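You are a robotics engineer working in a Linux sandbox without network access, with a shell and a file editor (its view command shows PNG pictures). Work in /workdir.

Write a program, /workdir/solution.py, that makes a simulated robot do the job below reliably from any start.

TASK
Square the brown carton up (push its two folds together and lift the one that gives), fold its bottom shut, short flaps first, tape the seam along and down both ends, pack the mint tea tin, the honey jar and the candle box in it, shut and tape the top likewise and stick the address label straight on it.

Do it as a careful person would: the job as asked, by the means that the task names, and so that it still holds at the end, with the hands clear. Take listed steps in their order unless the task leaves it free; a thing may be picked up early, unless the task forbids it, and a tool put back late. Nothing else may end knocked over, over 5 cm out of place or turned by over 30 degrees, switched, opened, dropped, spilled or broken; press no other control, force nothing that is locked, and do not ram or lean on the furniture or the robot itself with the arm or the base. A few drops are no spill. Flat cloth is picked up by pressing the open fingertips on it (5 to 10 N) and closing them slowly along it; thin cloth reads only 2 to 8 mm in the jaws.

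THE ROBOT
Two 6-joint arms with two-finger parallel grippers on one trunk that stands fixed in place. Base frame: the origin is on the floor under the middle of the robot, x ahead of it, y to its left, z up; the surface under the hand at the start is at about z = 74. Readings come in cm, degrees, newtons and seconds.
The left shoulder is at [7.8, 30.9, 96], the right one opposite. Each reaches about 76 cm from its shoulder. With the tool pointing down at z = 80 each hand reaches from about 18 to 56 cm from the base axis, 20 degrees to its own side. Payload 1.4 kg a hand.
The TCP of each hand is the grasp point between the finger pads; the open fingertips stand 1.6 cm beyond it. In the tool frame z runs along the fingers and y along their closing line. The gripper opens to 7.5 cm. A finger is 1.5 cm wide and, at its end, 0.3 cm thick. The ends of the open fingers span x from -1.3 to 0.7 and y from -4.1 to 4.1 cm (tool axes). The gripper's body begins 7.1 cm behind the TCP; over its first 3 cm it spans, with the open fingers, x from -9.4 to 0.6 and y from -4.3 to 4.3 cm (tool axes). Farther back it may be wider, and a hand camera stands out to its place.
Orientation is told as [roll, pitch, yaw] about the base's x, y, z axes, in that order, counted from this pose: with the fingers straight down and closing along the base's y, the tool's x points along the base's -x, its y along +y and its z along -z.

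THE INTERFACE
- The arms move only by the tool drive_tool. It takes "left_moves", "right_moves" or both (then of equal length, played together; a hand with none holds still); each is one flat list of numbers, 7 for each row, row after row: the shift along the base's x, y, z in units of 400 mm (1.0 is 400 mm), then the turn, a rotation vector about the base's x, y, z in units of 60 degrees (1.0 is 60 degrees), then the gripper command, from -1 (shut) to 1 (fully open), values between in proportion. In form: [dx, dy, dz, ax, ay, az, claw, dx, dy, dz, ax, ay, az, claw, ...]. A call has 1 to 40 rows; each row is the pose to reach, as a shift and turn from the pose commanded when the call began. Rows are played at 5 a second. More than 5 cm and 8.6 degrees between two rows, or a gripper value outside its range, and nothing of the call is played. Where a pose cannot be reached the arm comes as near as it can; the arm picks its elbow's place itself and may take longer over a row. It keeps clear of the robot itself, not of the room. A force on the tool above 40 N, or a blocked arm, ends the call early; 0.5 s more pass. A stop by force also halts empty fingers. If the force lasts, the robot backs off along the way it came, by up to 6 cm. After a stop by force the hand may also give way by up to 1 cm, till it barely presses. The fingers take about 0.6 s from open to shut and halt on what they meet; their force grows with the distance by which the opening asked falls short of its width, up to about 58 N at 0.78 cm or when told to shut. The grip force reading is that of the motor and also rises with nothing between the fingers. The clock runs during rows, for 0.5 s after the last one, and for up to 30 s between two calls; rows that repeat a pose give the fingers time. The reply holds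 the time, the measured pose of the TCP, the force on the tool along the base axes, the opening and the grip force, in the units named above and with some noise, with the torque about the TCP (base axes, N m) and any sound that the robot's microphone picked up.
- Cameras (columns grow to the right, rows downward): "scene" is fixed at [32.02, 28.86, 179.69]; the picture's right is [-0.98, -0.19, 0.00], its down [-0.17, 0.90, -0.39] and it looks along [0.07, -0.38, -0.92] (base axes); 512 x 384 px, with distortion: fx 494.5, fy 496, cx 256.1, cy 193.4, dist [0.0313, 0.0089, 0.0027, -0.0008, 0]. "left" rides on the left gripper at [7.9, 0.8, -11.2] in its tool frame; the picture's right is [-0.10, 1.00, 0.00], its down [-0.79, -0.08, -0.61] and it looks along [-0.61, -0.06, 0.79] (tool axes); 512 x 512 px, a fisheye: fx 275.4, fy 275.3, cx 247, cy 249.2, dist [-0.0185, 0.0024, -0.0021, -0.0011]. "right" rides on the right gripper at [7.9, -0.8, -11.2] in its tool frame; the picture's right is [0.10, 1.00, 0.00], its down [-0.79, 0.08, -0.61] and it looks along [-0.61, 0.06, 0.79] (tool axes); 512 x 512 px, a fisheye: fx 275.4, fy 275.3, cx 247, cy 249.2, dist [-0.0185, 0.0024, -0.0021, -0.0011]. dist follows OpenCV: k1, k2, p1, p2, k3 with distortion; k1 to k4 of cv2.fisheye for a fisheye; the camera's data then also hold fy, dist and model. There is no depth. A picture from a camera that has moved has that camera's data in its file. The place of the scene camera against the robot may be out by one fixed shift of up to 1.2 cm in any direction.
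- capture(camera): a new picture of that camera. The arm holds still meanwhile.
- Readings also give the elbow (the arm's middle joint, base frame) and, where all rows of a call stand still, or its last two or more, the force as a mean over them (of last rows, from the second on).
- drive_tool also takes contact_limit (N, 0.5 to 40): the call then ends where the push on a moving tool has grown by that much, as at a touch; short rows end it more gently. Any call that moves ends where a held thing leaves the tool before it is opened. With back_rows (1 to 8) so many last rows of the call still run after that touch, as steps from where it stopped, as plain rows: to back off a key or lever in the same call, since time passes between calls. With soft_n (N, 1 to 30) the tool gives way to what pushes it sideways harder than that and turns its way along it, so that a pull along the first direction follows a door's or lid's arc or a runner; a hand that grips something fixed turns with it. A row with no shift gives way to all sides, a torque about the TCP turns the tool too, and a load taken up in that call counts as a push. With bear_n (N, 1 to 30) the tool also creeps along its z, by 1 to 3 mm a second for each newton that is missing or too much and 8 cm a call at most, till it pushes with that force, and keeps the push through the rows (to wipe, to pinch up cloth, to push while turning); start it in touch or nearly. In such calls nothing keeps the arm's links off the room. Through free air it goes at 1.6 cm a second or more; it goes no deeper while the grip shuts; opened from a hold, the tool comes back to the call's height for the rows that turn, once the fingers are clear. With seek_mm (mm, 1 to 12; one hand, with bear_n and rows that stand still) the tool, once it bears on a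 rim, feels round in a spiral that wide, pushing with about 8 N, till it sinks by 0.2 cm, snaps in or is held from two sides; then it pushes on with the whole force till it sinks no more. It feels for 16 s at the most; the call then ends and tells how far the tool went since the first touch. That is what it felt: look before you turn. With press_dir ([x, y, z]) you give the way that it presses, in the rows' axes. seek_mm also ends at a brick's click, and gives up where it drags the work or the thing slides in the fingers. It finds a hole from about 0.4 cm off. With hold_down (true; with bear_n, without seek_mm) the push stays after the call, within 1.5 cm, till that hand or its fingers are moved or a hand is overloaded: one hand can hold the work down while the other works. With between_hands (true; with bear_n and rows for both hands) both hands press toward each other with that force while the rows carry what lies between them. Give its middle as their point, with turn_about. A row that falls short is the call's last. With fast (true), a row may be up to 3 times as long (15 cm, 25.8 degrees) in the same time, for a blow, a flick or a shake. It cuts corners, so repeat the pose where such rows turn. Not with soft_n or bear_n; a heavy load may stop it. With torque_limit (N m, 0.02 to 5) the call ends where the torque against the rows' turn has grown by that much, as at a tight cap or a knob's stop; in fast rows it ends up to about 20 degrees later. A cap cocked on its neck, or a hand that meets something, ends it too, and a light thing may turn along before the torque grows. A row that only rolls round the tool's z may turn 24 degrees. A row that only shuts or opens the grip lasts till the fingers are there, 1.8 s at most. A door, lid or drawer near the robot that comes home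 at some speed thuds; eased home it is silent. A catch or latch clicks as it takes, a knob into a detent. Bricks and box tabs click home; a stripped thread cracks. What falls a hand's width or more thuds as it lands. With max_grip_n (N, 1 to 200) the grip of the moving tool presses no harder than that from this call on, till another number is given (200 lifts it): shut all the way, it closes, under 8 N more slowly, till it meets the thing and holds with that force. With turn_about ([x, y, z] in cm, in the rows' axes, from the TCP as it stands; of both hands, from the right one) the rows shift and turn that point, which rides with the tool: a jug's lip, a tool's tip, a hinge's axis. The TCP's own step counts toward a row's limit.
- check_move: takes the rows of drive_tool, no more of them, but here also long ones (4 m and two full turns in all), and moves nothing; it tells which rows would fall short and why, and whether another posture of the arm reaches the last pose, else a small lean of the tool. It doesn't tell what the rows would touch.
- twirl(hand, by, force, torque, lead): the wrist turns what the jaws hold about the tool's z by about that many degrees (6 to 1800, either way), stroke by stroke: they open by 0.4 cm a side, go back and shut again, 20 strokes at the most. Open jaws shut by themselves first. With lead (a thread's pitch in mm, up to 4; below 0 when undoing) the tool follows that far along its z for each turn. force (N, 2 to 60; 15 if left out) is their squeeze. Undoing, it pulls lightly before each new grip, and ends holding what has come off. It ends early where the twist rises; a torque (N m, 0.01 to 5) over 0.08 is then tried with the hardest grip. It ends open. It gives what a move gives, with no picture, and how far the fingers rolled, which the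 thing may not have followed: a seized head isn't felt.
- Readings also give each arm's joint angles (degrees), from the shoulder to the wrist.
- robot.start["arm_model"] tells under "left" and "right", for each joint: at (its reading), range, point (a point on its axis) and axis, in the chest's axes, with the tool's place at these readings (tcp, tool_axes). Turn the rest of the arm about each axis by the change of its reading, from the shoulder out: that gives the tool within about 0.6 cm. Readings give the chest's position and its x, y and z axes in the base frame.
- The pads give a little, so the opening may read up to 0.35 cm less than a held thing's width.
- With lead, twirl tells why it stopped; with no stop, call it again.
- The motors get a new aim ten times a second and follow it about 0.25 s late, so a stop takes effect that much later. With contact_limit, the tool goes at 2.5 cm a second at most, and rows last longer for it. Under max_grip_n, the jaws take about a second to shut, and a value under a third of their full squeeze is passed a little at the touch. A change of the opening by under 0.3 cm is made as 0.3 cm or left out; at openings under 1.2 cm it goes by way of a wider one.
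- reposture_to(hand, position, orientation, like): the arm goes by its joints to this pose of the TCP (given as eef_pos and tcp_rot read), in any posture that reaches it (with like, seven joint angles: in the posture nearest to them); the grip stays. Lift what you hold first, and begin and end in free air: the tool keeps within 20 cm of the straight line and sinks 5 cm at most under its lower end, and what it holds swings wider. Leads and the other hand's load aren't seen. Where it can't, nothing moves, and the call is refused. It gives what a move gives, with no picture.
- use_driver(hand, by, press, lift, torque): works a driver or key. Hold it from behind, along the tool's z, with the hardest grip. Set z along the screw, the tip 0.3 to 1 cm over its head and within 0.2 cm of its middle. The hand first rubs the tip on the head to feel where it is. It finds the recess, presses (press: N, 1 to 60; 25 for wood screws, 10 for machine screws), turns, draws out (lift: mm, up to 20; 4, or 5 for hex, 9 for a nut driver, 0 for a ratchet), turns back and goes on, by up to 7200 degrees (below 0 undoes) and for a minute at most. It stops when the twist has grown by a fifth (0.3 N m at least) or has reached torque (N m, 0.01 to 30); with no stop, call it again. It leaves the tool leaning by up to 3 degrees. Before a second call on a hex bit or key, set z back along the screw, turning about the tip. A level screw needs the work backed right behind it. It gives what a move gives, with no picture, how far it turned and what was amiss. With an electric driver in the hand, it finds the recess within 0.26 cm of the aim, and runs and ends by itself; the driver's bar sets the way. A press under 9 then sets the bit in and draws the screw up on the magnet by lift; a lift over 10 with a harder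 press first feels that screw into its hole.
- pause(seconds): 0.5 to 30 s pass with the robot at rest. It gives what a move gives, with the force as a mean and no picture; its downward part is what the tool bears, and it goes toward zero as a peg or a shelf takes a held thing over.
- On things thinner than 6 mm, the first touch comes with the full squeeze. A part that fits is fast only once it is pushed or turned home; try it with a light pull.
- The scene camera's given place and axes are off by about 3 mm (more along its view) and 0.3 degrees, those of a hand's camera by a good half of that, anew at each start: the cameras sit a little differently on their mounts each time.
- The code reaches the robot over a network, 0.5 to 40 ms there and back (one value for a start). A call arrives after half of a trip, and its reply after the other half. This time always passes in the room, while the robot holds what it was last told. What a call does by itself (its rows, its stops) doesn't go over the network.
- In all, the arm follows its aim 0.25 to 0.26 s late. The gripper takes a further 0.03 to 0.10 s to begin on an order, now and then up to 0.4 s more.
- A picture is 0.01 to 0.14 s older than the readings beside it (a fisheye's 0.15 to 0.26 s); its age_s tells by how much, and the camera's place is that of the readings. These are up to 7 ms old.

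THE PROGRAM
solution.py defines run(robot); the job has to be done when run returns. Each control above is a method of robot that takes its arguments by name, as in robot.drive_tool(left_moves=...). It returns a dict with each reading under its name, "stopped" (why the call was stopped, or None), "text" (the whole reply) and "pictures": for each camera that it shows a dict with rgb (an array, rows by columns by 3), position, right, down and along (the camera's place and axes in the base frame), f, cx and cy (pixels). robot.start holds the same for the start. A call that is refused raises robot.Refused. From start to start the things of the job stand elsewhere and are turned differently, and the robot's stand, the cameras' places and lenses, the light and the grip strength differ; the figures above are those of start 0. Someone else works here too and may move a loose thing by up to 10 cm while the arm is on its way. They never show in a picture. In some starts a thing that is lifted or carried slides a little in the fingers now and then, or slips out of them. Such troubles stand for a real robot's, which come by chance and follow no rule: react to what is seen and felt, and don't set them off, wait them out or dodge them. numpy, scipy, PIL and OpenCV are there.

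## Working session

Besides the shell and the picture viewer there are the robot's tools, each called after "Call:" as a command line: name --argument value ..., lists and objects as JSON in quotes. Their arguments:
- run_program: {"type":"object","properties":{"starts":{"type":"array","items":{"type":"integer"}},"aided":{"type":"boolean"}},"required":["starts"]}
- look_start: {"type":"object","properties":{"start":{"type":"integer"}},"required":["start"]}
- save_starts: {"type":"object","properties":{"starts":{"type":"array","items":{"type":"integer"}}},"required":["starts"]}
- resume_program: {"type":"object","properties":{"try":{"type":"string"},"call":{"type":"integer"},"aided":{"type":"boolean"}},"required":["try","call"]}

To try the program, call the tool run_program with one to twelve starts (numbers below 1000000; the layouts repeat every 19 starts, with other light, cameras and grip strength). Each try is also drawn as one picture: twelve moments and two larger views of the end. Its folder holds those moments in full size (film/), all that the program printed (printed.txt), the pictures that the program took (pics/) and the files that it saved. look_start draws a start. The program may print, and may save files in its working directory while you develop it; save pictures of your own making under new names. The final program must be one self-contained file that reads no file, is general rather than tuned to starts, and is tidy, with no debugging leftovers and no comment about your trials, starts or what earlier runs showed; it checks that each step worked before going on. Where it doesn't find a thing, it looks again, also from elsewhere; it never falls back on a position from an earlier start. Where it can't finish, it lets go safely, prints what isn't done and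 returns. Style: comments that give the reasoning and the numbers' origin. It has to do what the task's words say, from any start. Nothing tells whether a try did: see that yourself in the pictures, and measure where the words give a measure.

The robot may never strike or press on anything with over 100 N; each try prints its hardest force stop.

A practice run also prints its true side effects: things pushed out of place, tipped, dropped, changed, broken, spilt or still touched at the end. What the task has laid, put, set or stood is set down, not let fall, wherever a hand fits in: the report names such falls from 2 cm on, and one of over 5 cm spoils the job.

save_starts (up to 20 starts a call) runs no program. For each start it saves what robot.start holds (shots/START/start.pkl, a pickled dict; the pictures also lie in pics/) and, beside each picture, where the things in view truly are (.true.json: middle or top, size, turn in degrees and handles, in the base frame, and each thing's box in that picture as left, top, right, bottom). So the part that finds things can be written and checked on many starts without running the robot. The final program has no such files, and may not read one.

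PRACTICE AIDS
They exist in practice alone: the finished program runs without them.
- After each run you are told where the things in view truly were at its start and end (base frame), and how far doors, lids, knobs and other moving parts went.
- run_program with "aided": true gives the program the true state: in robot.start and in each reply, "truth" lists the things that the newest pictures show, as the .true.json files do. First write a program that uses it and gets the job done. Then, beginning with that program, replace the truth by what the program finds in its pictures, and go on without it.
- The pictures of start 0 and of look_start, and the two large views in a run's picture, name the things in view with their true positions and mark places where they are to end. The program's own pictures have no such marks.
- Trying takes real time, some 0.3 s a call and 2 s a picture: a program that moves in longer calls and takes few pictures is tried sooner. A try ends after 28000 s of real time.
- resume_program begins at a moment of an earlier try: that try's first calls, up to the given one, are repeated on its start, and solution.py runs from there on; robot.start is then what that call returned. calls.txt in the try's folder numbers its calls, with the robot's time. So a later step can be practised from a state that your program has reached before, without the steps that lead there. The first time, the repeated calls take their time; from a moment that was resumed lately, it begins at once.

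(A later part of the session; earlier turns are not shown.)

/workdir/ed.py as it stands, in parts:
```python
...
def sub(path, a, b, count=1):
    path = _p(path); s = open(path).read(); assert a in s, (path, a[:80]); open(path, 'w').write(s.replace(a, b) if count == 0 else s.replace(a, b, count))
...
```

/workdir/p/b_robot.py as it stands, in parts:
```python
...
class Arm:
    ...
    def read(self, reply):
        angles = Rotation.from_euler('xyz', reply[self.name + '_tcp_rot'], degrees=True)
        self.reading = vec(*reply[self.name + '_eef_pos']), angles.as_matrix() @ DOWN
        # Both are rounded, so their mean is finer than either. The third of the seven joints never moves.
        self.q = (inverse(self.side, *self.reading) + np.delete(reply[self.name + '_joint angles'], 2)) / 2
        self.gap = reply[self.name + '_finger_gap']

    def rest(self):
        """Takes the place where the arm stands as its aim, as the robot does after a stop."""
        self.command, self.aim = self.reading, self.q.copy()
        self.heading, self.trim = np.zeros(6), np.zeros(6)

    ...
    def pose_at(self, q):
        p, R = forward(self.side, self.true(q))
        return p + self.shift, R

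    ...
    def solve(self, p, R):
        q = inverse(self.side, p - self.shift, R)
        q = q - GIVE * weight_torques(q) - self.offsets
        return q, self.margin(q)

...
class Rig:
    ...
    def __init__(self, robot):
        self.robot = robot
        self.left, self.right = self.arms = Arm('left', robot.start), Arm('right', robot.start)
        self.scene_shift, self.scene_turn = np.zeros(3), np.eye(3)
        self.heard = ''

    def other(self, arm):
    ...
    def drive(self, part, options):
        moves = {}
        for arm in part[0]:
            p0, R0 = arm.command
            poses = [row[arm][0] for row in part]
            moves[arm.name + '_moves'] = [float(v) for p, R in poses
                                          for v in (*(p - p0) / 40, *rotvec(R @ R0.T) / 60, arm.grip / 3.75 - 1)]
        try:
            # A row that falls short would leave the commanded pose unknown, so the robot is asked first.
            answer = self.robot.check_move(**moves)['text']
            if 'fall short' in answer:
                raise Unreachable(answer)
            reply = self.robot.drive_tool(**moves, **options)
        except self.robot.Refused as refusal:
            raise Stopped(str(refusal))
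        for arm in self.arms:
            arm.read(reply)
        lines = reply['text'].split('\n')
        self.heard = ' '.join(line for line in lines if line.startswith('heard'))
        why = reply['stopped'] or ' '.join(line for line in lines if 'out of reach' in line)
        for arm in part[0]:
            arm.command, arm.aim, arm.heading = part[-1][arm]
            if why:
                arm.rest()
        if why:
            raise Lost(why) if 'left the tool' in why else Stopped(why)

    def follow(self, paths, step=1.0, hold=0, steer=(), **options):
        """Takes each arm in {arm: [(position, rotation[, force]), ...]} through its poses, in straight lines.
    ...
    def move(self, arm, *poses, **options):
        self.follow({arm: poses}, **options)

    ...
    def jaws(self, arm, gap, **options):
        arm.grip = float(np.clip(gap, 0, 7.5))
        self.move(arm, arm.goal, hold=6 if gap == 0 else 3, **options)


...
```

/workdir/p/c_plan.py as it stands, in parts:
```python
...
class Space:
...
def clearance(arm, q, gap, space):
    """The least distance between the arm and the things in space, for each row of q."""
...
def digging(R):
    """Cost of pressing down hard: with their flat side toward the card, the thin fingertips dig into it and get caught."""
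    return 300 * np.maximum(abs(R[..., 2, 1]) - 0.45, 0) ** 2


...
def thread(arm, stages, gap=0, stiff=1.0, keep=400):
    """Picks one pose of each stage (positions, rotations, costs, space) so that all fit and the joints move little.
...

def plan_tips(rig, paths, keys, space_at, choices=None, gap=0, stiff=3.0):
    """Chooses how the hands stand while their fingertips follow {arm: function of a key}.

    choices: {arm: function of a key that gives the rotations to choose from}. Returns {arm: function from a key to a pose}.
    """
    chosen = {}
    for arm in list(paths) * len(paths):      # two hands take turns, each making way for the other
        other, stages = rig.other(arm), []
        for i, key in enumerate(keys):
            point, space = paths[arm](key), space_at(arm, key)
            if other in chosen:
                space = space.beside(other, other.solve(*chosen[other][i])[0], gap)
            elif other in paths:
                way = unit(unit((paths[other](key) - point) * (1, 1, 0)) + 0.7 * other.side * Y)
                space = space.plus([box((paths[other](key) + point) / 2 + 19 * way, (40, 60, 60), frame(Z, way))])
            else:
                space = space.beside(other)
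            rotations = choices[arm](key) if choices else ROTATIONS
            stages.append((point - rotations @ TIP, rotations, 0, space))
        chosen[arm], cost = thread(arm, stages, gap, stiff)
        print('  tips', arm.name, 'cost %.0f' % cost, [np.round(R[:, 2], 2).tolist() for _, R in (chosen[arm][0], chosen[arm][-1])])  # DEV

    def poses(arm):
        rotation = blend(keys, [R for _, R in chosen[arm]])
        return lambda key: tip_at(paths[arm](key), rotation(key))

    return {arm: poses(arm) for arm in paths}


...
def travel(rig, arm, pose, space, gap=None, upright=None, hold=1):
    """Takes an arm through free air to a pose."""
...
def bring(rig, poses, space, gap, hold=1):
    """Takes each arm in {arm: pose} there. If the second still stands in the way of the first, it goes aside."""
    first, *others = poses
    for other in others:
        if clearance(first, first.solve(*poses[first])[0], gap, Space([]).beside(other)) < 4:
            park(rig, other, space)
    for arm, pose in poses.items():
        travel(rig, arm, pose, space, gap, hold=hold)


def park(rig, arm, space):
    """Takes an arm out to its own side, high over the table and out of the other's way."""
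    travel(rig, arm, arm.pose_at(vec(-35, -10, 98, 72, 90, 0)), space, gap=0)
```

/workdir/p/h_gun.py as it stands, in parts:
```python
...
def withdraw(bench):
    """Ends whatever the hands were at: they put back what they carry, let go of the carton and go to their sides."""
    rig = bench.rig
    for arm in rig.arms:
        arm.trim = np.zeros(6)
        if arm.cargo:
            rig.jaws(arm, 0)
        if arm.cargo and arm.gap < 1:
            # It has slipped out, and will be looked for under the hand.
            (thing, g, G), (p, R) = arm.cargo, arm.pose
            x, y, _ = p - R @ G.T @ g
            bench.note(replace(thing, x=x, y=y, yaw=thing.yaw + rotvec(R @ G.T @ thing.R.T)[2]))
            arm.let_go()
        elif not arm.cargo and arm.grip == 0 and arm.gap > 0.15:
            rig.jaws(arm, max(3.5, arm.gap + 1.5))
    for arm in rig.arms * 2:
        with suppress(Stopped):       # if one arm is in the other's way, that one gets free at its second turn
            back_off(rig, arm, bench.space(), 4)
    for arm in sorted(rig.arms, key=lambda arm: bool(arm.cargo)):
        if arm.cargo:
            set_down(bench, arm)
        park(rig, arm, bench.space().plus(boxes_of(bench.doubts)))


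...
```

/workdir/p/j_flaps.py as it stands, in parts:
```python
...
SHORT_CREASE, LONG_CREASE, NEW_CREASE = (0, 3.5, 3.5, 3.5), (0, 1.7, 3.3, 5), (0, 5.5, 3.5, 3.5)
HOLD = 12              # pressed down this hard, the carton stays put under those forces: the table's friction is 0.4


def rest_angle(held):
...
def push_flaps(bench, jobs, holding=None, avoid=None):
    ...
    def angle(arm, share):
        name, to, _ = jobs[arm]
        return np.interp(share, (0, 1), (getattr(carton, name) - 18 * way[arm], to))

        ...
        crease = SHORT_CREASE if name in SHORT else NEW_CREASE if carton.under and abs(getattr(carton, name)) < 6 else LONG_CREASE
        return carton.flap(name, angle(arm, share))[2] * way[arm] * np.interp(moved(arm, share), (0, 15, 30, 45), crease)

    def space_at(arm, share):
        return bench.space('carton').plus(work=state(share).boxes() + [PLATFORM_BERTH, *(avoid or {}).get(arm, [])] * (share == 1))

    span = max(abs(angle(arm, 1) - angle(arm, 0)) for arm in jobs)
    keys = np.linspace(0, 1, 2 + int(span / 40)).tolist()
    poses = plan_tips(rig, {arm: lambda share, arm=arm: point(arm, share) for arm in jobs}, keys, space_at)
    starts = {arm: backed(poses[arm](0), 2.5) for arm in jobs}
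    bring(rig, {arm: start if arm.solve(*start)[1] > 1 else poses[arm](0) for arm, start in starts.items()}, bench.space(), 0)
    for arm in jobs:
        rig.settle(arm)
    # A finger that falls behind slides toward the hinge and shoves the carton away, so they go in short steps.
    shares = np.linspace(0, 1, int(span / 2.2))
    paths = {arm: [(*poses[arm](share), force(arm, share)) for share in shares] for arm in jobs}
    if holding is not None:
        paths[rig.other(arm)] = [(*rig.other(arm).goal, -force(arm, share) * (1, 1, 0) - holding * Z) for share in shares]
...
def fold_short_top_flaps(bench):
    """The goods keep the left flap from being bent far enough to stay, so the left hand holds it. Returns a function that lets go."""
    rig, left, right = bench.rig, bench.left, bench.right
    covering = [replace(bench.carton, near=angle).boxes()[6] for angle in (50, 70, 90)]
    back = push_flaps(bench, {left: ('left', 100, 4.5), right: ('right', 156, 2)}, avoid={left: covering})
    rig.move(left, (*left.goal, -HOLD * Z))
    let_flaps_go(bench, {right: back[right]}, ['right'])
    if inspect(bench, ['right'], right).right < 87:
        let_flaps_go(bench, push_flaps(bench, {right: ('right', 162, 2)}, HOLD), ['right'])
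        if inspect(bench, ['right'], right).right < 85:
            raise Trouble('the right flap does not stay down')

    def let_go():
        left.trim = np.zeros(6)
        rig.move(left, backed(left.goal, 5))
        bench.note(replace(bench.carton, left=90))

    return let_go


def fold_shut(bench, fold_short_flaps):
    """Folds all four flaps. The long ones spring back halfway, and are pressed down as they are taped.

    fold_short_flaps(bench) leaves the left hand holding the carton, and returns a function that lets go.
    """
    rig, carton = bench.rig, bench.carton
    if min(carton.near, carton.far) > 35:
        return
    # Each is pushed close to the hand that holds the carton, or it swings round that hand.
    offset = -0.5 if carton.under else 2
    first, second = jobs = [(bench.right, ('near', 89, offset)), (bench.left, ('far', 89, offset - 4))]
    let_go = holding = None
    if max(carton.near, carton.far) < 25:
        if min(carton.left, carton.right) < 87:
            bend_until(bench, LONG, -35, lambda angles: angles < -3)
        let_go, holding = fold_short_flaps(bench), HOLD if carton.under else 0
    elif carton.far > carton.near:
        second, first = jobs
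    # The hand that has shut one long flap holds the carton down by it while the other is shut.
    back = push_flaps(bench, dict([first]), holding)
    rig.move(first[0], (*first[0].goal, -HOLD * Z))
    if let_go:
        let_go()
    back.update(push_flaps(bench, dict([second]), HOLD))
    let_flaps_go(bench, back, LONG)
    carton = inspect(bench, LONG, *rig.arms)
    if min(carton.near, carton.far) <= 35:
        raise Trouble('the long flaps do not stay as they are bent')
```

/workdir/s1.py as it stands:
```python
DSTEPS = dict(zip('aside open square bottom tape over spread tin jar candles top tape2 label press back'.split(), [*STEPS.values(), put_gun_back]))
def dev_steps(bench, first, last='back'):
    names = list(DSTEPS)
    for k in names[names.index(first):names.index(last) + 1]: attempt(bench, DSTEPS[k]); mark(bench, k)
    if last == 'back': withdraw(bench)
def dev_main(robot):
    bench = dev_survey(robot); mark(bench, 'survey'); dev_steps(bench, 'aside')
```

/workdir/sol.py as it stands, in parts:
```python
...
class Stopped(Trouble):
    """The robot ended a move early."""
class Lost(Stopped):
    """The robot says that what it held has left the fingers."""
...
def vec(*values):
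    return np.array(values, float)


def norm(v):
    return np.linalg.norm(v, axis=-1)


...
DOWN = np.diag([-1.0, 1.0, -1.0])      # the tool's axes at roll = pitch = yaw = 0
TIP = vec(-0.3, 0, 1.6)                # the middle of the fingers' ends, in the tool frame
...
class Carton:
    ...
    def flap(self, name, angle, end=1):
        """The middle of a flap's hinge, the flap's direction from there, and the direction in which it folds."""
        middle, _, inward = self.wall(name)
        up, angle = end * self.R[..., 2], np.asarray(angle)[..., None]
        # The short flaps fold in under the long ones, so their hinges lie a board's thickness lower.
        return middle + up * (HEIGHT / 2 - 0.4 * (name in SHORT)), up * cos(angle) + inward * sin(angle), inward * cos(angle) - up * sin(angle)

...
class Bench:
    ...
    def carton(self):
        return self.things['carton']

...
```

Call:
resume_program --try "126_start1004" --call 121 --aided true

```text
start 1004: the program ran to its end; ended at 185 s after 33 calls; force stops 1, the hardest at 46 N; side effects: none; picture: runs/129_start1004/film.png
truly, at the start (base frame, cm): brown carton middle [32.5, -11.0, 74.2], turned -90.0 degrees; mint tea tin middle [26.5, 24.4, 78.0], turned -90.0 degrees; brown carton inside top [28.3, -11.0, 81.8], turned -90.0 degrees; honey jar middle [26.5, 17.0, 77.8], turned -90.0 degrees; candle box middle [26.5, 9.6, 77.1], turned 0.0 degrees; address label middle [44.4, 17.0, 81.5], turned -90.0 degrees; gift tray middle [26.5, 17.0, 74.7], turned -90.0 degrees; label feeder middle [47.0, 17.0, 77.7], turned -90.0 degrees; brown carton left bottom flap middle [24.3, -7.5, 74.8], turned to 0.0 degrees (shut 90.0, open 0.0); brown carton left wall middle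 [32.5, -7.5, 74.8], turned to 2.0 degrees (shut 90.0, open 0.0); brown carton front bottom flap middle [23.9, -11.0, 74.2], turned to 0.0 degrees (shut 90.0, open 0.0); brown carton left top flap middle [40.8, -7.5, 74.8], turned to 0.0 degrees (shut 90.0, open 0.0); brown carton front top flap middle [41.2, -11.0, 74.2], turned to 0.0 degrees (shut 90.0, open 0.0); brown carton back bottom flap middle [23.9, -26.0, 75.1], turned to 0.0 degrees (shut 90.0, open 0.0); brown carton back wall middle [32.6, -26.0, 75.1], turned to 178.0 degrees (shut 90.0, open 0.0); brown carton right bottom flap middle [24.3, -29.5, 74.4], turned to -0.0 degrees (shut 90.0, open 0.0)
truly, at the end (base frame, cm): mint tea tin middle [26.5, 24.4, 78.0], turned -90.0 degrees; brown carton inside top [28.3, -11.0, 81.8], turned -90.0 degrees; honey jar middle [26.5, 17.0, 77.8], turned -90.0 degrees; candle box middle [26.5, 9.6, 77.1], turned 0.0 degrees; address label middle [44.4, 17.0, 81.5], turned -90.0 degrees; red tape gun middle [28.4, -52.6, 76.9], turned -3.0 degrees; brown carton right wall middle [32.6, -29.5, 74.4], turned to 2.0 degrees (shut 90.0, open 0.0); label feeder middle [47.0, 17.0, 77.7], turned -90.0 degrees; brown carton right bottom flap middle [24.3, -29.5, 74.4], turned to -0.0 degrees (shut 90.0, open 0.0); brown carton right top flap middle [40.8, -29.5, 74.4], turned to -0.0 degrees (shut 90.0, open 0.0); brown carton back wall middle [32.6, -26.0, 75.1], turned to 178.0 degrees (shut 90.0, open 0.0); brown carton back bottom flap middle [23.9, -26.0, 75.1], turned to 0.0 degrees (shut 90.0, open 0.0); brown carton back top flap middle [41.2, -26.0, 75.1], turned to 0.0 degrees (shut 90.0, open 0.0); gift tray middle [26.5, 17.0, 74.7], turned -90.0 degrees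; brown carton front bottom flap middle [23.9, -11.0, 74.2], turned to 0.0 degrees (shut 90.0, open 0.0); brown carton front top flap middle [41.2, -11.0, 74.2], turned to 0.0 degrees (shut 90.0, open 0.0)
truly, parts that move: brown carton left bottom flap turns from 90 (shut) to 0 (open) degrees: 0 at the start, 0 to 0 on the way, 0 at the end; brown carton left wall turns from 90 (shut) to 0 (open) degrees: 2 at the start, 2 to 2 on the way, 2 at the end; brown carton front bottom flap turns from 90 (shut) to 0 (open) degrees: 0 at the start, 0 to 0 on the way, 0 at the end; brown carton left top flap turns from 90 (shut) to 0 (open) degrees: 0 at the start, 0 to 0 on the way, 0 at the end; brown carton front top flap turns from 90 (shut) to 0 (open) degrees: 0 at the start, 0 to 0 on the way, 0 at the end; brown carton back bottom flap turns from 90 (shut) to 0 (open) degrees: 0 at the start, 0 to 0 on the way, 0 at the end; brown carton back wall turns from 90 (shut) to 0 (open) degrees: 178 at the start, 178 to 178 on the way, 178 at the end; brown carton right bottom flap turns from 90 (shut) to 0 (open) degrees: -0 at the start, -0 to -0 on the way, -0 at the end
wall 50 cpu 1
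```

```bash
cd /workdir && grep -av "^\[" runs/129_start1004/out.txt | cut -c1-300
```

```text
RESUME /workdir/runs/126_start1004/state_survey.pkl 0.039999999999994415
above left lag -0.3 -0.0 -0.2 [0.6, 0.7, 2.1] right lag -0.1 -0.1 -0.1 [2.6, -2.4, 2.1]
presses left lag -0.5 -0.1 0.0 [0.2, 1.0, 11.6] right lag -0.1 -0.1 -0.1 [2.4, -2.0, 4.2]
gap 2.21
after stop left lag -0.5 -0.1 0.0 [-0.7, -0.5, 12.0] right lag -0.0 0.1 -0.5 [0.7, -0.1, -5.1]
left up left lag 0.0 -0.1 -0.0 [0.8, -0.1, -2.1] right lag -0.1 0.1 -0.4 [1.3, 1.6, -5.7]
right up left lag 0.0 -0.1 -0.0 [0.8, 0.2, -2.5] right lag 0.1 0.1 0.0 [0.6, -0.3, -2.2]
presses left lag -0.4 -0.0 0.0 [-0.3, 1.1, 13.2] right lag 0.0 0.1 0.0 [0.6, -0.5, -3.2]
!! stopped in row 32 (right hand): the force on the tool passed its limit at 46 N (the readings are from after the stop); the commanded pose is now the measured one
after stop left lag -0.4 -0.0 0.2 [-0.2, 1.0, 2.9] right lag 0.0 0.0 0.0 [-0.1, 0.5, 4.3]
left up left lag 1.4 -0.1 1.3 [0.5, -0.2, -3.1] right lag -0.0 -0.0 0.0 [-0.1, 0.9, 4.8]
right up left lag 1.4 -0.1 1.3 [0.5, 0.1, -2.4] right lag -0.4 0.2 -0.5 [0.6, -0.9, -3.5]
```

```bash
cd /workdir && cat > /tmp/e.py <<'EOF'
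from ed import *
sub('b_robot.py', """        lines = reply['text'].split('\\n')
        self.heard = ' '.join(line for line in lines if line.startswith('heard'))
        why = reply['stopped'] or ' '.join(line for line in lines if 'out of reach' in line)
        for arm in part[0]:
            arm.command, arm.aim, arm.heading = part[-1][arm]
            if why:
                arm.rest()
        if why:
            raise Lost(why) if 'left the tool' in why else Stopped(why)
""", """        why = reply['stopped'] or ' '.join(line for line in reply['text'].split('\\n') if 'out of reach' in line)
        if why:
            # A stop also makes the arm that held still give up its command.
            for arm in self.arms if reply['stopped'] else part[0]:
                arm.rest()
            raise Lost(why) if 'left the tool' in why else Stopped(why)
        for arm in part[0]:
            arm.command, arm.aim, arm.heading = part[-1][arm]

    def restate(self, arm):
        \"\"\"Rows count from the last command. Where the robot's idea of that differs from ours, this tells it outright.\"\"\"
        p, R = arm.command
        with suppress(self.robot.Refused):
            arm.read(self.robot.reposture_to(hand=arm.name, position=p.tolist(), like=np.insert(arm.q, 2, 0).tolist(),
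                                             orientation=Rotation.from_matrix(R @ DOWN).as_euler('xyz', degrees=True).tolist()))
""")
sub('b_robot.py', "        self.heard = ''\n", "")
sub('c_plan.py', """    travel(rig, arm, arm.pose_at(vec(-35, -10, 98, 72, 90, 0)), space, gap=0)
""", """    travel(rig, arm, arm.pose_at(vec(-35, -10, 98, 72, 90, 0)), space, gap=0)
    if norm(arm.lag) > 1:
        rig.restate(arm)
""")
sub('c_plan.py', """    for arm, pose in poses.items():
        travel(rig, arm, pose, space, gap, hold=hold)
""", """    for arm, pose in poses.items():
        # Jaws that are still shutting as they arrive could catch a flap.
        if gap < arm.gap - 2 and clearance(arm, arm.aim, gap, space) > 3:
            rig.jaws(arm, gap)
        travel(rig, arm, pose, space, gap, hold=hold)
""")
sub('c_plan.py', "def plan_tips(rig, paths, keys, space_at, choices=None, gap=0, stiff=3.0):", "def plan_tips(rig, paths, keys, space_at, choices=None, pressing=(), stiff=3.0):")
sub('c_plan.py', """    choices: {arm: function of a key that gives the rotations to choose from}. Returns {arm: function from a key to a pose}.
""", """    choices: {arm: function of a key that gives the rotations to choose from}. pressing: the arms that press down at the end.
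    Returns {arm: function from a key to a pose}.
""")
sub('c_plan.py', "other.solve(*chosen[other][i])[0], gap)", "other.solve(*chosen[other][i])[0], 0)")
sub('c_plan.py', "stages.append((point - rotations @ TIP, rotations, 0, space))\n        chosen[arm], cost = thread(arm, stages, gap, stiff)",
    "stages.append((point - rotations @ TIP, rotations, digging(rotations) / 3 * (arm in pressing and key == keys[-1]), space))\n        chosen[arm], cost = thread(arm, stages, 0, stiff)")
sub('j_flaps.py', "keys, space_at)\n", "keys, space_at,\n                      pressing=[arm for arm in jobs if abs(angle(arm, 1) - 90) < 20])\n")
sub('j_flaps.py', "the table's friction is 0.4\n", "the table's friction is 0.4\nFIRM_HOLD = 16         # on a flap that slopes, the fingertip needs more so as not to slide\n")
sub('j_flaps.py', "rig.move(left, (*left.goal, -HOLD * Z))", "rig.move(left, (*left.goal, -FIRM_HOLD * Z))")
sub('j_flaps.py', "{right: ('right', 162, 2)}, HOLD)", "{right: ('right', 162, 2)}, FIRM_HOLD)")
sub('j_flaps.py', "HOLD if carton.under else 0", "FIRM_HOLD if carton.under else 0")
sub('h_gun.py', """        if arm.cargo:
            rig.jaws(arm, 0)
        if arm.cargo and arm.gap < 1:""", """        with suppress(Stopped):
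            if arm.cargo:
                rig.jaws(arm, 0)
            elif arm.grip == 0 and arm.gap > 0.15:
                rig.jaws(arm, max(3.5, arm.gap + 1.5))
        if arm.cargo and arm.gap < 1:""")
sub('h_gun.py', """        elif not arm.cargo and arm.grip == 0 and arm.gap > 0.15:
            rig.jaws(arm, max(3.5, arm.gap + 1.5))
""", "")
EOF
PYTHONPATH=. python3 /tmp/e.py && python3 build.py s1.py && grep -n "plan_tips(" p/*.py; (timeout 280 python3 t2.py 12 2 > /tmp/a.txt 2>&1 &) ; timeout 280 python3 t2.py 7 9 ; sleep 10; cat /tmp/a.txt
```

```text
p/c_plan.py:176:def plan_tips(rig, paths, keys, space_at, choices=None, pressing=(), stiff=3.0):
p/i_square.py:66:        poses.update(plan_tips(rig, paths, range(3), lambda arm, key: things, choices, stiff=6))
p/j_flaps.py:50:    poses = plan_tips(rig, {arm: lambda share, arm=arm: point(arm, share) for arm in jobs}, keys, space_at,
7 54s  @36,-32,-86(4) @42,-65,24(11) asid| @36,-32,-85(5) 17/7 open| @38,-22,-56(18) 29 11 5 12 5 squa| @38,-22,-57(18) @38,-21,-58(17) 6 3/2 bott| @38,-22,-57(18) 0 1 tape| @38,-22,-58(18) 0 @34,-15,-50(7) 3 over| @34,-15,-50(7) 1/6 spre| @34,-15,-51(7) @36,-22,-56(0) 1 2 3 1 1 tin| @34,-15,-51(7) @36,-22,-56(0) 7 7 5 3 5 jar| @34,-15,-50(7) @36,-21,-56(0) 14 18 336 364 16 cand| @34,-15,-51(7) @36,-22,-56(0) 3/9 top| @37,-23,-60(10) 11 0 0 6 tape| 24 2047 labe| 0 pres| back|
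9 54s  @37,-26,-91(0) @34,-63,10(0) asid| @38,-26,-92(0) 17/12 open| @36,-24,-60(14) 15 13 4 13 4 squa| @36,-24,-58(14) @36,-24,-59(14) 5 3/2 bott| @36,-24,-59(14) 0 1 tape| @36,-24,-59(14) 0 @36,-13,-55(0) 5 over| @36,-13,-55(0) 0/4 spre| @36,-13,-55(0) @37,-22,-55(0) 25 24 1 2 1 tin| @36,-13,-55(0) @36,-21,-56(0) 6 5 6 2 5 jar| @36,-13,-55(0) @37,-22,-56(0) 16 13 172 203 11 cand| @36,-13,-55(0) @37,-21,-56(0) 3/18 top| @37,-24,-60(7) 2 0 0 2 tape| 11 1032 labe| 0 pres| back|
12 54s  @39,-20,-89(0) @37,-58,37(0) asid| @39,-19,-90(0) 13/23 open| @38,-20,-55(0) 13 11 1 12 1 squa| @38,-21,-55(0) @38,-21,-55(0) 5 3/2 bott| @38,-21,-56(0) 0 0 tape| @38,-21,-56(0) 0 @37,-13,-56(0) 2 over| @37,-13,-56(0) 1/3 spre| @37,-13,-56(0) @37,-22,-56(0) 1 1 4301 4311 1 tin| @36,-13,-55(0) @36,-21,-56(0) 9 8 9 17 8 jar| @37,-13,-55(0) @36,-22,-56(0) 13 12 7 6 8 cand| @37,-12,-55(0) @37,-22,-56(0) 3/5 top| @38,-19,-57(3) 0 0 0 1 tape| 2 2171 labe| 0 pres| back|
2 54s  @39,-25,-91(2) @44,-60,32(4) asid| @39,-25,-92(2) 14/15 open| @38,-21,-54(9) 12 12 1 13 1 squa| @38,-20,-54(9) @38,-20,-54(9) 4 3/2 bott| @38,-20,-54(9) 0 0 tape| @38,-21,-54(9) 0 @36,-13,-55(0) 3 over| @36,-13,-55(0) 1/1 spre| @36,-13,-55(0) @37,-22,-56(0) 26 22 1 1 1 tin| @36,-13,-55(0) @37,-22,-56(0) 9 9 2 2 2 jar| @36,-13,-55(0) @36,-22,-55(0) 19 19 58 57 15 cand| @36,-13,-55(0) @37,-22,-56(0) 3/13 top| @38,-20,-57(3) 4 0 0 3 tape| 3 2255 labe| 0 pres| back|
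```

```bash
cd /workdir && ls && wc -l p/*.py && cat build.py && cat s1.py
```

```text
a.txt
b.txt
ba.py
ba2.py
ba3.py
ba4.py
ba5.py
build.py
cal
cal.py
data.py
dd.sh
dry.py
e.py
e1.py
e2.py
e3.py
e4.py
ed.py
fake.py
fitf.py
fitm.py
fl2.py
fl_data.py
fl_test.py
flaps.pkl
flcases.pkl
hd.py
i_square_clasp.bak
last.sh
lay.py
lg.sh
lo.sh
lq.sh
lr.sh
mem.py
mont.py
mv.py
mv2.py
op.py
op2.py
over.py
p
p_bak102
p_bak_ctx7
p_bak_ctx8
ph.sh
pics
plot.py
q1.py
q2.py
q3.py
q4.py
q5.py
runs
s1.py
short.sh
shots
sight.pkl
sight102.pkl
sk.sh
sl.sh
sm.sh
sol.py
solution.py
src
st.py
start0
statics.py
t.py
t1.py
t10.py
t11.py
t12.py
t13.py
t14.py
t2.py
t3.py
t4.py
t5.py
t6.py
t7.py
t8.py
t9.py
v
x1.py
x2.py
xw.py
zoom.py
   226 p/a_base.py
   275 p/b_robot.py
   321 p/c_plan.py
    92 p/d_calib.py
   174 p/e_things.py
   165 p/f_see.py
   168 p/g_bench.py
   122 p/h_gun.py
   410 p/i_square.py
   151 p/j_flaps.py
   253 p/k_tape.py
   117 p/l_pack.py
    89 p/m_label.py
   124 p/n_run.py
   105 p/z_dev.py
  2792 total
"""build.py [final | script.py]: joins the parts into solution.py (and sol.py, the dev build for offline tools)."""
import glob, sys
parts = sorted(glob.glob('/workdir/p/[a-y]_*.py')); body = '\n\n'.join(open(f).read() for f in parts)
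script = next((a for a in sys.argv[1:] if a.endswith('.py')), None)
dev = body + '\n\n' + open('/workdir/p/z_dev.py').read() + '\n' + (open(script).read() if script else '')
open('/workdir/sol.py', 'w').write(dev)
open('/workdir/solution.py', 'w').write(''.join(l for l in body.splitlines(True) if '# DEV' not in l) if 'final' in sys.argv else dev)
DSTEPS = dict(zip('aside open square bottom tape over spread tin jar candles top tape2 label press back'.split(), [*STEPS.values(), put_gun_back]))
def dev_steps(bench, first, last='back'):
    names = list(DSTEPS)
    for k in names[names.index(first):names.index(last) + 1]: attempt(bench, DSTEPS[k]); mark(bench, k)
    if last == 'back': withdraw(bench)
def dev_main(robot):
    bench = dev_survey(robot); mark(bench, 'survey'); dev_steps(bench, 'aside')
```

```bash
cd /workdir && cat p/n_run.py && cat p/z_dev.py
```

```text
# ---------------------------------------------------------------- the job

def bottom_place(bench):
    # There has to be room for the carton to be sheared both ways, and behind it for a hand and for it to be tipped over.
    room = [grid([-15, 15], [-5, 5], [3, 20]), grid([-11, -4, 4, 11], [14], [0.1]), grid([-11, -4, 4, 11], [19], [13])]
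    return work_place(bench, Carton(0, 0, 0), balls(np.vstack(room), 2))


def top_place(bench):
    room = rectangle(0, 0, 15, LENGTH + 8, WIDTH + 8, 4)[:, 0]
    return work_place(bench, Carton(0, 0, 0, under=90), balls(room, 4))


def square_up(bench):
    open_carton(bench)
    stand_up(bench, bottom_place(bench))
    set_square(bench)


def fold_short_bottom_flaps(bench):
    """They are bent far into the carton, so that they stay level and the long ones can pass over them."""
    bend_until(bench, SHORT, 156, lambda angles: angles >= 87)
    return carry(bench, bottom_place(bench), [bench.left])


def fold_bottom(bench):
    if bench.carton.lying:
        square_up(bench)
    slide(bench, bottom_place(bench), 6)
    fold_shut(bench, fold_short_bottom_flaps)


def turn_over(bench):
    if not bench.carton.under:
        slide(bench, bottom_place(bench))
        tip_over(bench)
    stand_up(bench, packing_place(bench, bench.left))


def spread_flaps(bench):
    """Bends the flaps outward, to make room for the hand."""
    stand_up(bench, packing_place(bench, bench.left), 6)
    for names in LONG, SHORT:
        bend_until(bench, names, -58, lambda angles: angles < -18)


def fold_top(bench):
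    carton = inspect(bench, (), *bench.rig.arms)
    slide(bench, min((packing_place(bench, arm) for arm in bench.rig.arms), key=lambda place: norm(place.at() - carton.at())), 6)
    # From here on the fingers bear on the flaps over the goods, and need not keep clear of those.
    bench.note(replace(bench.carton, contents=()))
    fold_shut(bench, fold_short_top_flaps)


def put_gun_back(bench):
    move_gun(bench, bench.homes[GUN.name])


STEPS = {'make room beside the carton': lambda bench: lay_gun_aside(bench, flat_place(bench)),
         'open the carton': open_carton,
         'square it up': square_up,
         'fold its bottom': fold_bottom,
         'tape its bottom': lambda bench: tape_seam(bench, bottom_place(bench)),
         'turn it over': turn_over,
         'spread its top flaps': spread_flaps,
         **{f'pack the {good.name}': lambda bench, name=good.name: pack(bench, name) for good in GOODS},
         'fold the top': fold_top,
         'tape the top': lambda bench: tape_seam(bench, top_place(bench)),
         'lay the label on': lay_label,
         'press the label down': press_label}


def survey(robot):
    """Calibrates the arms and finds all things. If one is missing, it looks again from other sides."""
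    rig = Rig(robot)
    cameras = calibration_views(rig)
    fit_rig(rig, cameras)
    for way in (Z, Z - 0.4 * X, Z + 0.4 * Y):
        bench = Bench(rig)
        try:
            cameras += bench.survey_pictures(way)
            bench.find_all(cameras)
            return bench
        except Trouble as trouble:
            print('  !! SURVEY', trouble)  # DEV
            last = trouble
    raise last


def attempt(bench, step):
    """Runs a step. Each step starts from what it sees, so after a failure it can be run again."""
    for bench.failures in range(5):
        try:
            if bench.failures:
                withdraw(bench)
            if bench.doubts:
                bench.settle_doubt(skew=8)
            if bench.failures and not bench.carton.lying and not bench.carton.taped:
                inspect(bench, LONG + SHORT, *bench.rig.arms)
            return step(bench)
        except Trouble as trouble:
            print('  !! RETRY', trouble, [f.name for f in traceback.extract_tb(trouble.__traceback__)][1:])  # DEV
            last = trouble
    with suppress(Trouble):
        withdraw(bench)
    raise last


def run(robot):
    try:
        bench = survey(robot)
    except Trouble as trouble:
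        print(f'Nothing is done: {trouble}.')
        return
    # The gun goes back even if the parcel could not be finished.
    for steps in STEPS, {'put the tape gun back': put_gun_back}:
        for number, step in enumerate(steps.values()):
            try:
                attempt(bench, step)
            except Trouble as trouble:
                print(f'Not done: {", ".join(list(steps)[number:])}. Reason: {trouble}.')
                break
    with suppress(Trouble):
        withdraw(bench)
# ---------------------------------------------------------------- DEV ONLY
import re, pickle, sys, time, contextlib, traceback, os
np.set_printoptions(precision=1, suppress=True, linewidth=200)
class Dev:
    n = 0; truth = {}; fresh = {}; pics = []; calls = 0; reply = {'text': ''}
def note_truth(reply):
    Dev.fresh = {t['name'].replace('brown carton ', ''): t for t in reply.get('truth', [])}; Dev.truth.update(Dev.fresh)
def fmt(v, d=1): return ' '.join(f'{x:.{d}f}' for x in v)
def flaps_text():
    T = Dev.fresh; sh = lambda k: ''.join(w[0].upper() if w == 'back' else w[0] for w in k.split()[:2])
    out = [f"{sh(k)}={t['now']:.0f}" for k, t in sorted(T.items(), key=lambda k: k[0].split()[1:]) if 'now' in t and 'flap' in k and abs(t['now']) > 1.5 and not ('bottom' in k and abs(t['now'] - 90) < 0.5)]
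    for k in ('left wall', 'right wall', 'back wall'):
        if k in T: out.append('th=%.0f' % (T[k]['now'] if k[0] != 'b' else 180 - T[k]['now'])); break
    if 'brown carton' in T: t = T['brown carton']; out.append(f"{fmt(t['centre'])} y{t['yaw']:.0f} t{t['tilt']}")
    return ' '.join(out)
class Spy:
    def __init__(s, robot): Dev.last = robot.start; s.r = robot; s.start = robot.start; s.Refused = robot.Refused; note_truth(robot.start)
    def __getattr__(s, k):
        def call(**kw):
            r = getattr(s.r, k)(**kw); Dev.n += 1
            if k != 'check_move': note_truth(r); Dev.reply = r
            if k == 'drive_tool': Dev.last = r
            return r
        return call
_drive, _capture = Rig.drive, Rig.capture
def drive(self, part, options):
    try: _drive(self, part, options)
    except Unreachable as e: Dev.reply = dict(Dev.last, text='', stopped='UNREACHABLE ' + re.sub(r'(, \d+)+|; another.*', '', str(e))); raise
    finally:
        extra = [l for l in Dev.reply['text'].split('\n') if not l.startswith(('clock', 'left_', 'right_', 'chest', 'left joints', 'right joints'))]
        print(f'[{Dev.n}]', ' | '.join(f"{a.name[0]} {fmt(a.goal[0] + a.goal[1] @ TIP)} e {fmt(a.lag)} F {fmt(Dev.reply[a.name + '_force'], 0)}" + (f' gap {a.gap}' if abs(a.gap - a.grip) > 0.15 else '') for a in part[0]), '|', flaps_text(), *(['!!', Dev.reply['stopped'], *extra] if extra or Dev.reply['stopped'] else []))
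def capture(self, name):
    c = _capture(self, name); c.truth = dict(Dev.truth); c.fresh = set(Dev.fresh); c.n = Dev.n; Dev.pics.append(c); return c
Rig.drive, Rig.capture = drive, capture
class Pickler(pickle.Pickler):
    def persistent_id(s, o):
        if isinstance(o, Spy): return 'robot'
        if isinstance(o, type) and o.__name__ in globals() and globals()[o.__name__] is o and o.__module__ == __name__: return 'class:' + o.__name__
def save(obj, path):
    with open(path, 'wb') as f: Pickler(f).dump(obj)
def load(path, robot=None):
    with open(path, 'rb') as f:
        u = pickle.Unpickler(f); u.persistent_load = lambda k: robot if k == 'robot' else globals()[k[6:]]; return u.load()
def resume(robot, pattern):
    import glob
    def off(f):
        b = load(f, robot)[0]; return sum(norm(a.reading[0] - robot.start[a.name + '_eef_pos']) for a in b.rig.arms)
    f = min(glob.glob('/workdir/runs/' + pattern), key=off); print('RESUME', f, off(f)); bench, Dev.n, Dev.truth = load(f, robot); Dev.start = int(re.search(r'start(\d+)', f)[1])
    if not hasattr(bench, 'gun_place'): bench.gun_place = bench.things['tape gun']
    return bench
TRUE = {'mint tea tin': ('mint tea tin', 0, 90), 'honey jar': ('honey jar', 0, 1e-3), 'candle box': ('candle box', 0, 180), 'tray': ('gift tray', 0, 180), 'label': ('address label', 90, 360), 'label on the carton': ('address label', 90, 180), 'tape gun': ('red tape gun', 0, 360)}
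def true_carton(T):
    for a, b in (('left wall', 'right wall'), ('brown carton', 'back wall')):
        if a in T and b in T and 'brown carton' in T: return (vec(*T[a]['centre']) + T[b]['centre']) / 2, T['brown carton']['yaw']
def error_of(t, T):
    if t.name == 'carton':
        c = true_carton(T)
        if c: return vec(*(t.at() - c[0]), wrap(t.yaw - c[1], 180))
    elif t.name in TRUE and TRUE[t.name][0] in T:
        k, dy, period = TRUE[t.name]; return vec(t.x - T[k]['centre'][0], t.y - T[k]['centre'][1], 0, wrap(t.yaw - T[k]['yaw'] - dy, period))
def report(bench, model, found, score, fits):
    e = error_of(found, Dev.truth); g = getattr(bench, 'gauge', 0)
    print('  LOOK', found.name, fmt((found.x, found.y, found.yaw)), ('skew %.0f' % found.skew if found.name == 'carton' else ''), 'moved', fmt((found.x - model.x, found.y - model.y, found.yaw - model.yaw)), 'score %.2f' % score, *['(%.2f)' % f[1] for f in fits[1:]], 'err', '?' if e is None else fmt(e - g))
    for c in Dev.pics[-len(bench.views):]: c.found = found
def mark(bench, name):
    views, bench.views = bench.views, []; save((bench, Dev.n, Dev.truth), f'state_{name}.pkl'); bench.views = views
    print('MARK', name, 'call', Dev.n, 'cpu %.0f' % time.process_time(), 'clock', Dev.reply.get('clock') if isinstance(Dev.reply, dict) else '')
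def dev_survey(robot):
    bench = survey(robot)
    E = {k: error_of(t, Dev.truth) for k, t in bench.things.items()}; E = {k: e for k, e in E.items() if e is not None}
    bench.gauge = np.median(list(E.values()), 0) * (1, 1, 0, 0) if E else 0
    print('gauge', bench.gauge, *[f'| {k[:3]} {fmt(e - bench.gauge)}' for k, e in E.items()])
    return bench
def run(robot):
    t = time.time()
    with open('out.txt', 'w', buffering=1) as f, contextlib.redirect_stdout(f):
        try: dev_main(Spy(robot))
        except Exception: traceback.print_exc(file=f); sys.stderr.write('EXC\n')
    for c in Dev.pics: c.rgb = c.mask = None
    save(Dev.pics, 'pics.pkl'); print('wall', round(time.time() - t), 'cpu', round(time.process_time()))
def true_roller(bench):
    T = Dev.fresh; g = T.get('red tape gun'); c = bench.carton
    pair = next(((a, b) for a, b in (('left wall', 'right wall'), ('brown carton', 'back wall')) if a in T and b in T), None)
    if g is None or 'brown carton' not in T: return None
    R = rz(c.yaw + wrap(T['brown carton']['yaw'] - c.yaw, 180))
    if pair: mid = (vec(*T[pair[0]]['centre']) + T[pair[1]]['centre']) / 2
    else: d = vec(*T['brown carton']['centre']); s = np.sign((c.at() - d) @ R[:, 1]); mid = d + R @ vec(0.35, 7.63 * s, 0)
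    G = bench.right.pose[1] @ WORK_GRIPS[c.under][1].T; a = unit(vec(*g['centre']) - g['handles'][0]); b = G @ unit(vec(9.36, 1.75, 0))
    return (vec(*g['centre']) + turned(np.degrees(np.cross(b, a))) @ G @ vec(14, -4.9, 0) - mid) @ R
def show_roller(stroke, want, press, pull):
    bench = stroke.bench; t = true_roller(bench); G = bench.carton.R.T @ bench.right.pose[1] @ WORK_GRIPS[bench.carton.under][1].T
    h = ' '.join(l[7:] for l in Dev.reply['text'].split('\n') if l.startswith('heard'))
    print(f'<{Dev.n}>', fmt(want[::2]), 'F', fmt((press, pull)), '| is', fmt(stroke.roller), 'L%.0f' % np.degrees(np.arctan2(-G[2, 0], G[0, 0])), 'a%.1f' % stroke.aside, '| T', '?' if t is None else fmt(t), h)
_play = Rig.play
def trace(rows=3, every=0, cams=('scene',)):
    """plays in short calls, with pictures"""
    def play(self, all_rows, **o):
        n = len(next(iter(all_rows.values())))
        if not rows or len(all_rows) < Dev.trace_arms: return _play(self, all_rows, **o)
        for k, i in enumerate(range(0, n, rows)):
            _play(self, {a: own[i:i + rows] for a, own in all_rows.items()}, **o)
            if every and k % every == 0:
                for c in cams: self.capture(c)
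    Rig.play = play
Dev.trace_arms = 2
```

```bash
cd /workdir && python3 build.py s1.py && python3 -c "import ast;ast.parse(open('solution.py').read())" && cp -r p p_bak_ctx9 && free -m && du -sh runs && df -h . | tail -1
```

```text
               total        used        free      shared  buff/cache   available
Mem:            3984         387        3521          13         312        3597
Swap:              0           0           0
3.4G	runs
/dev/vda        252G  5.6G   76G   7% /
```

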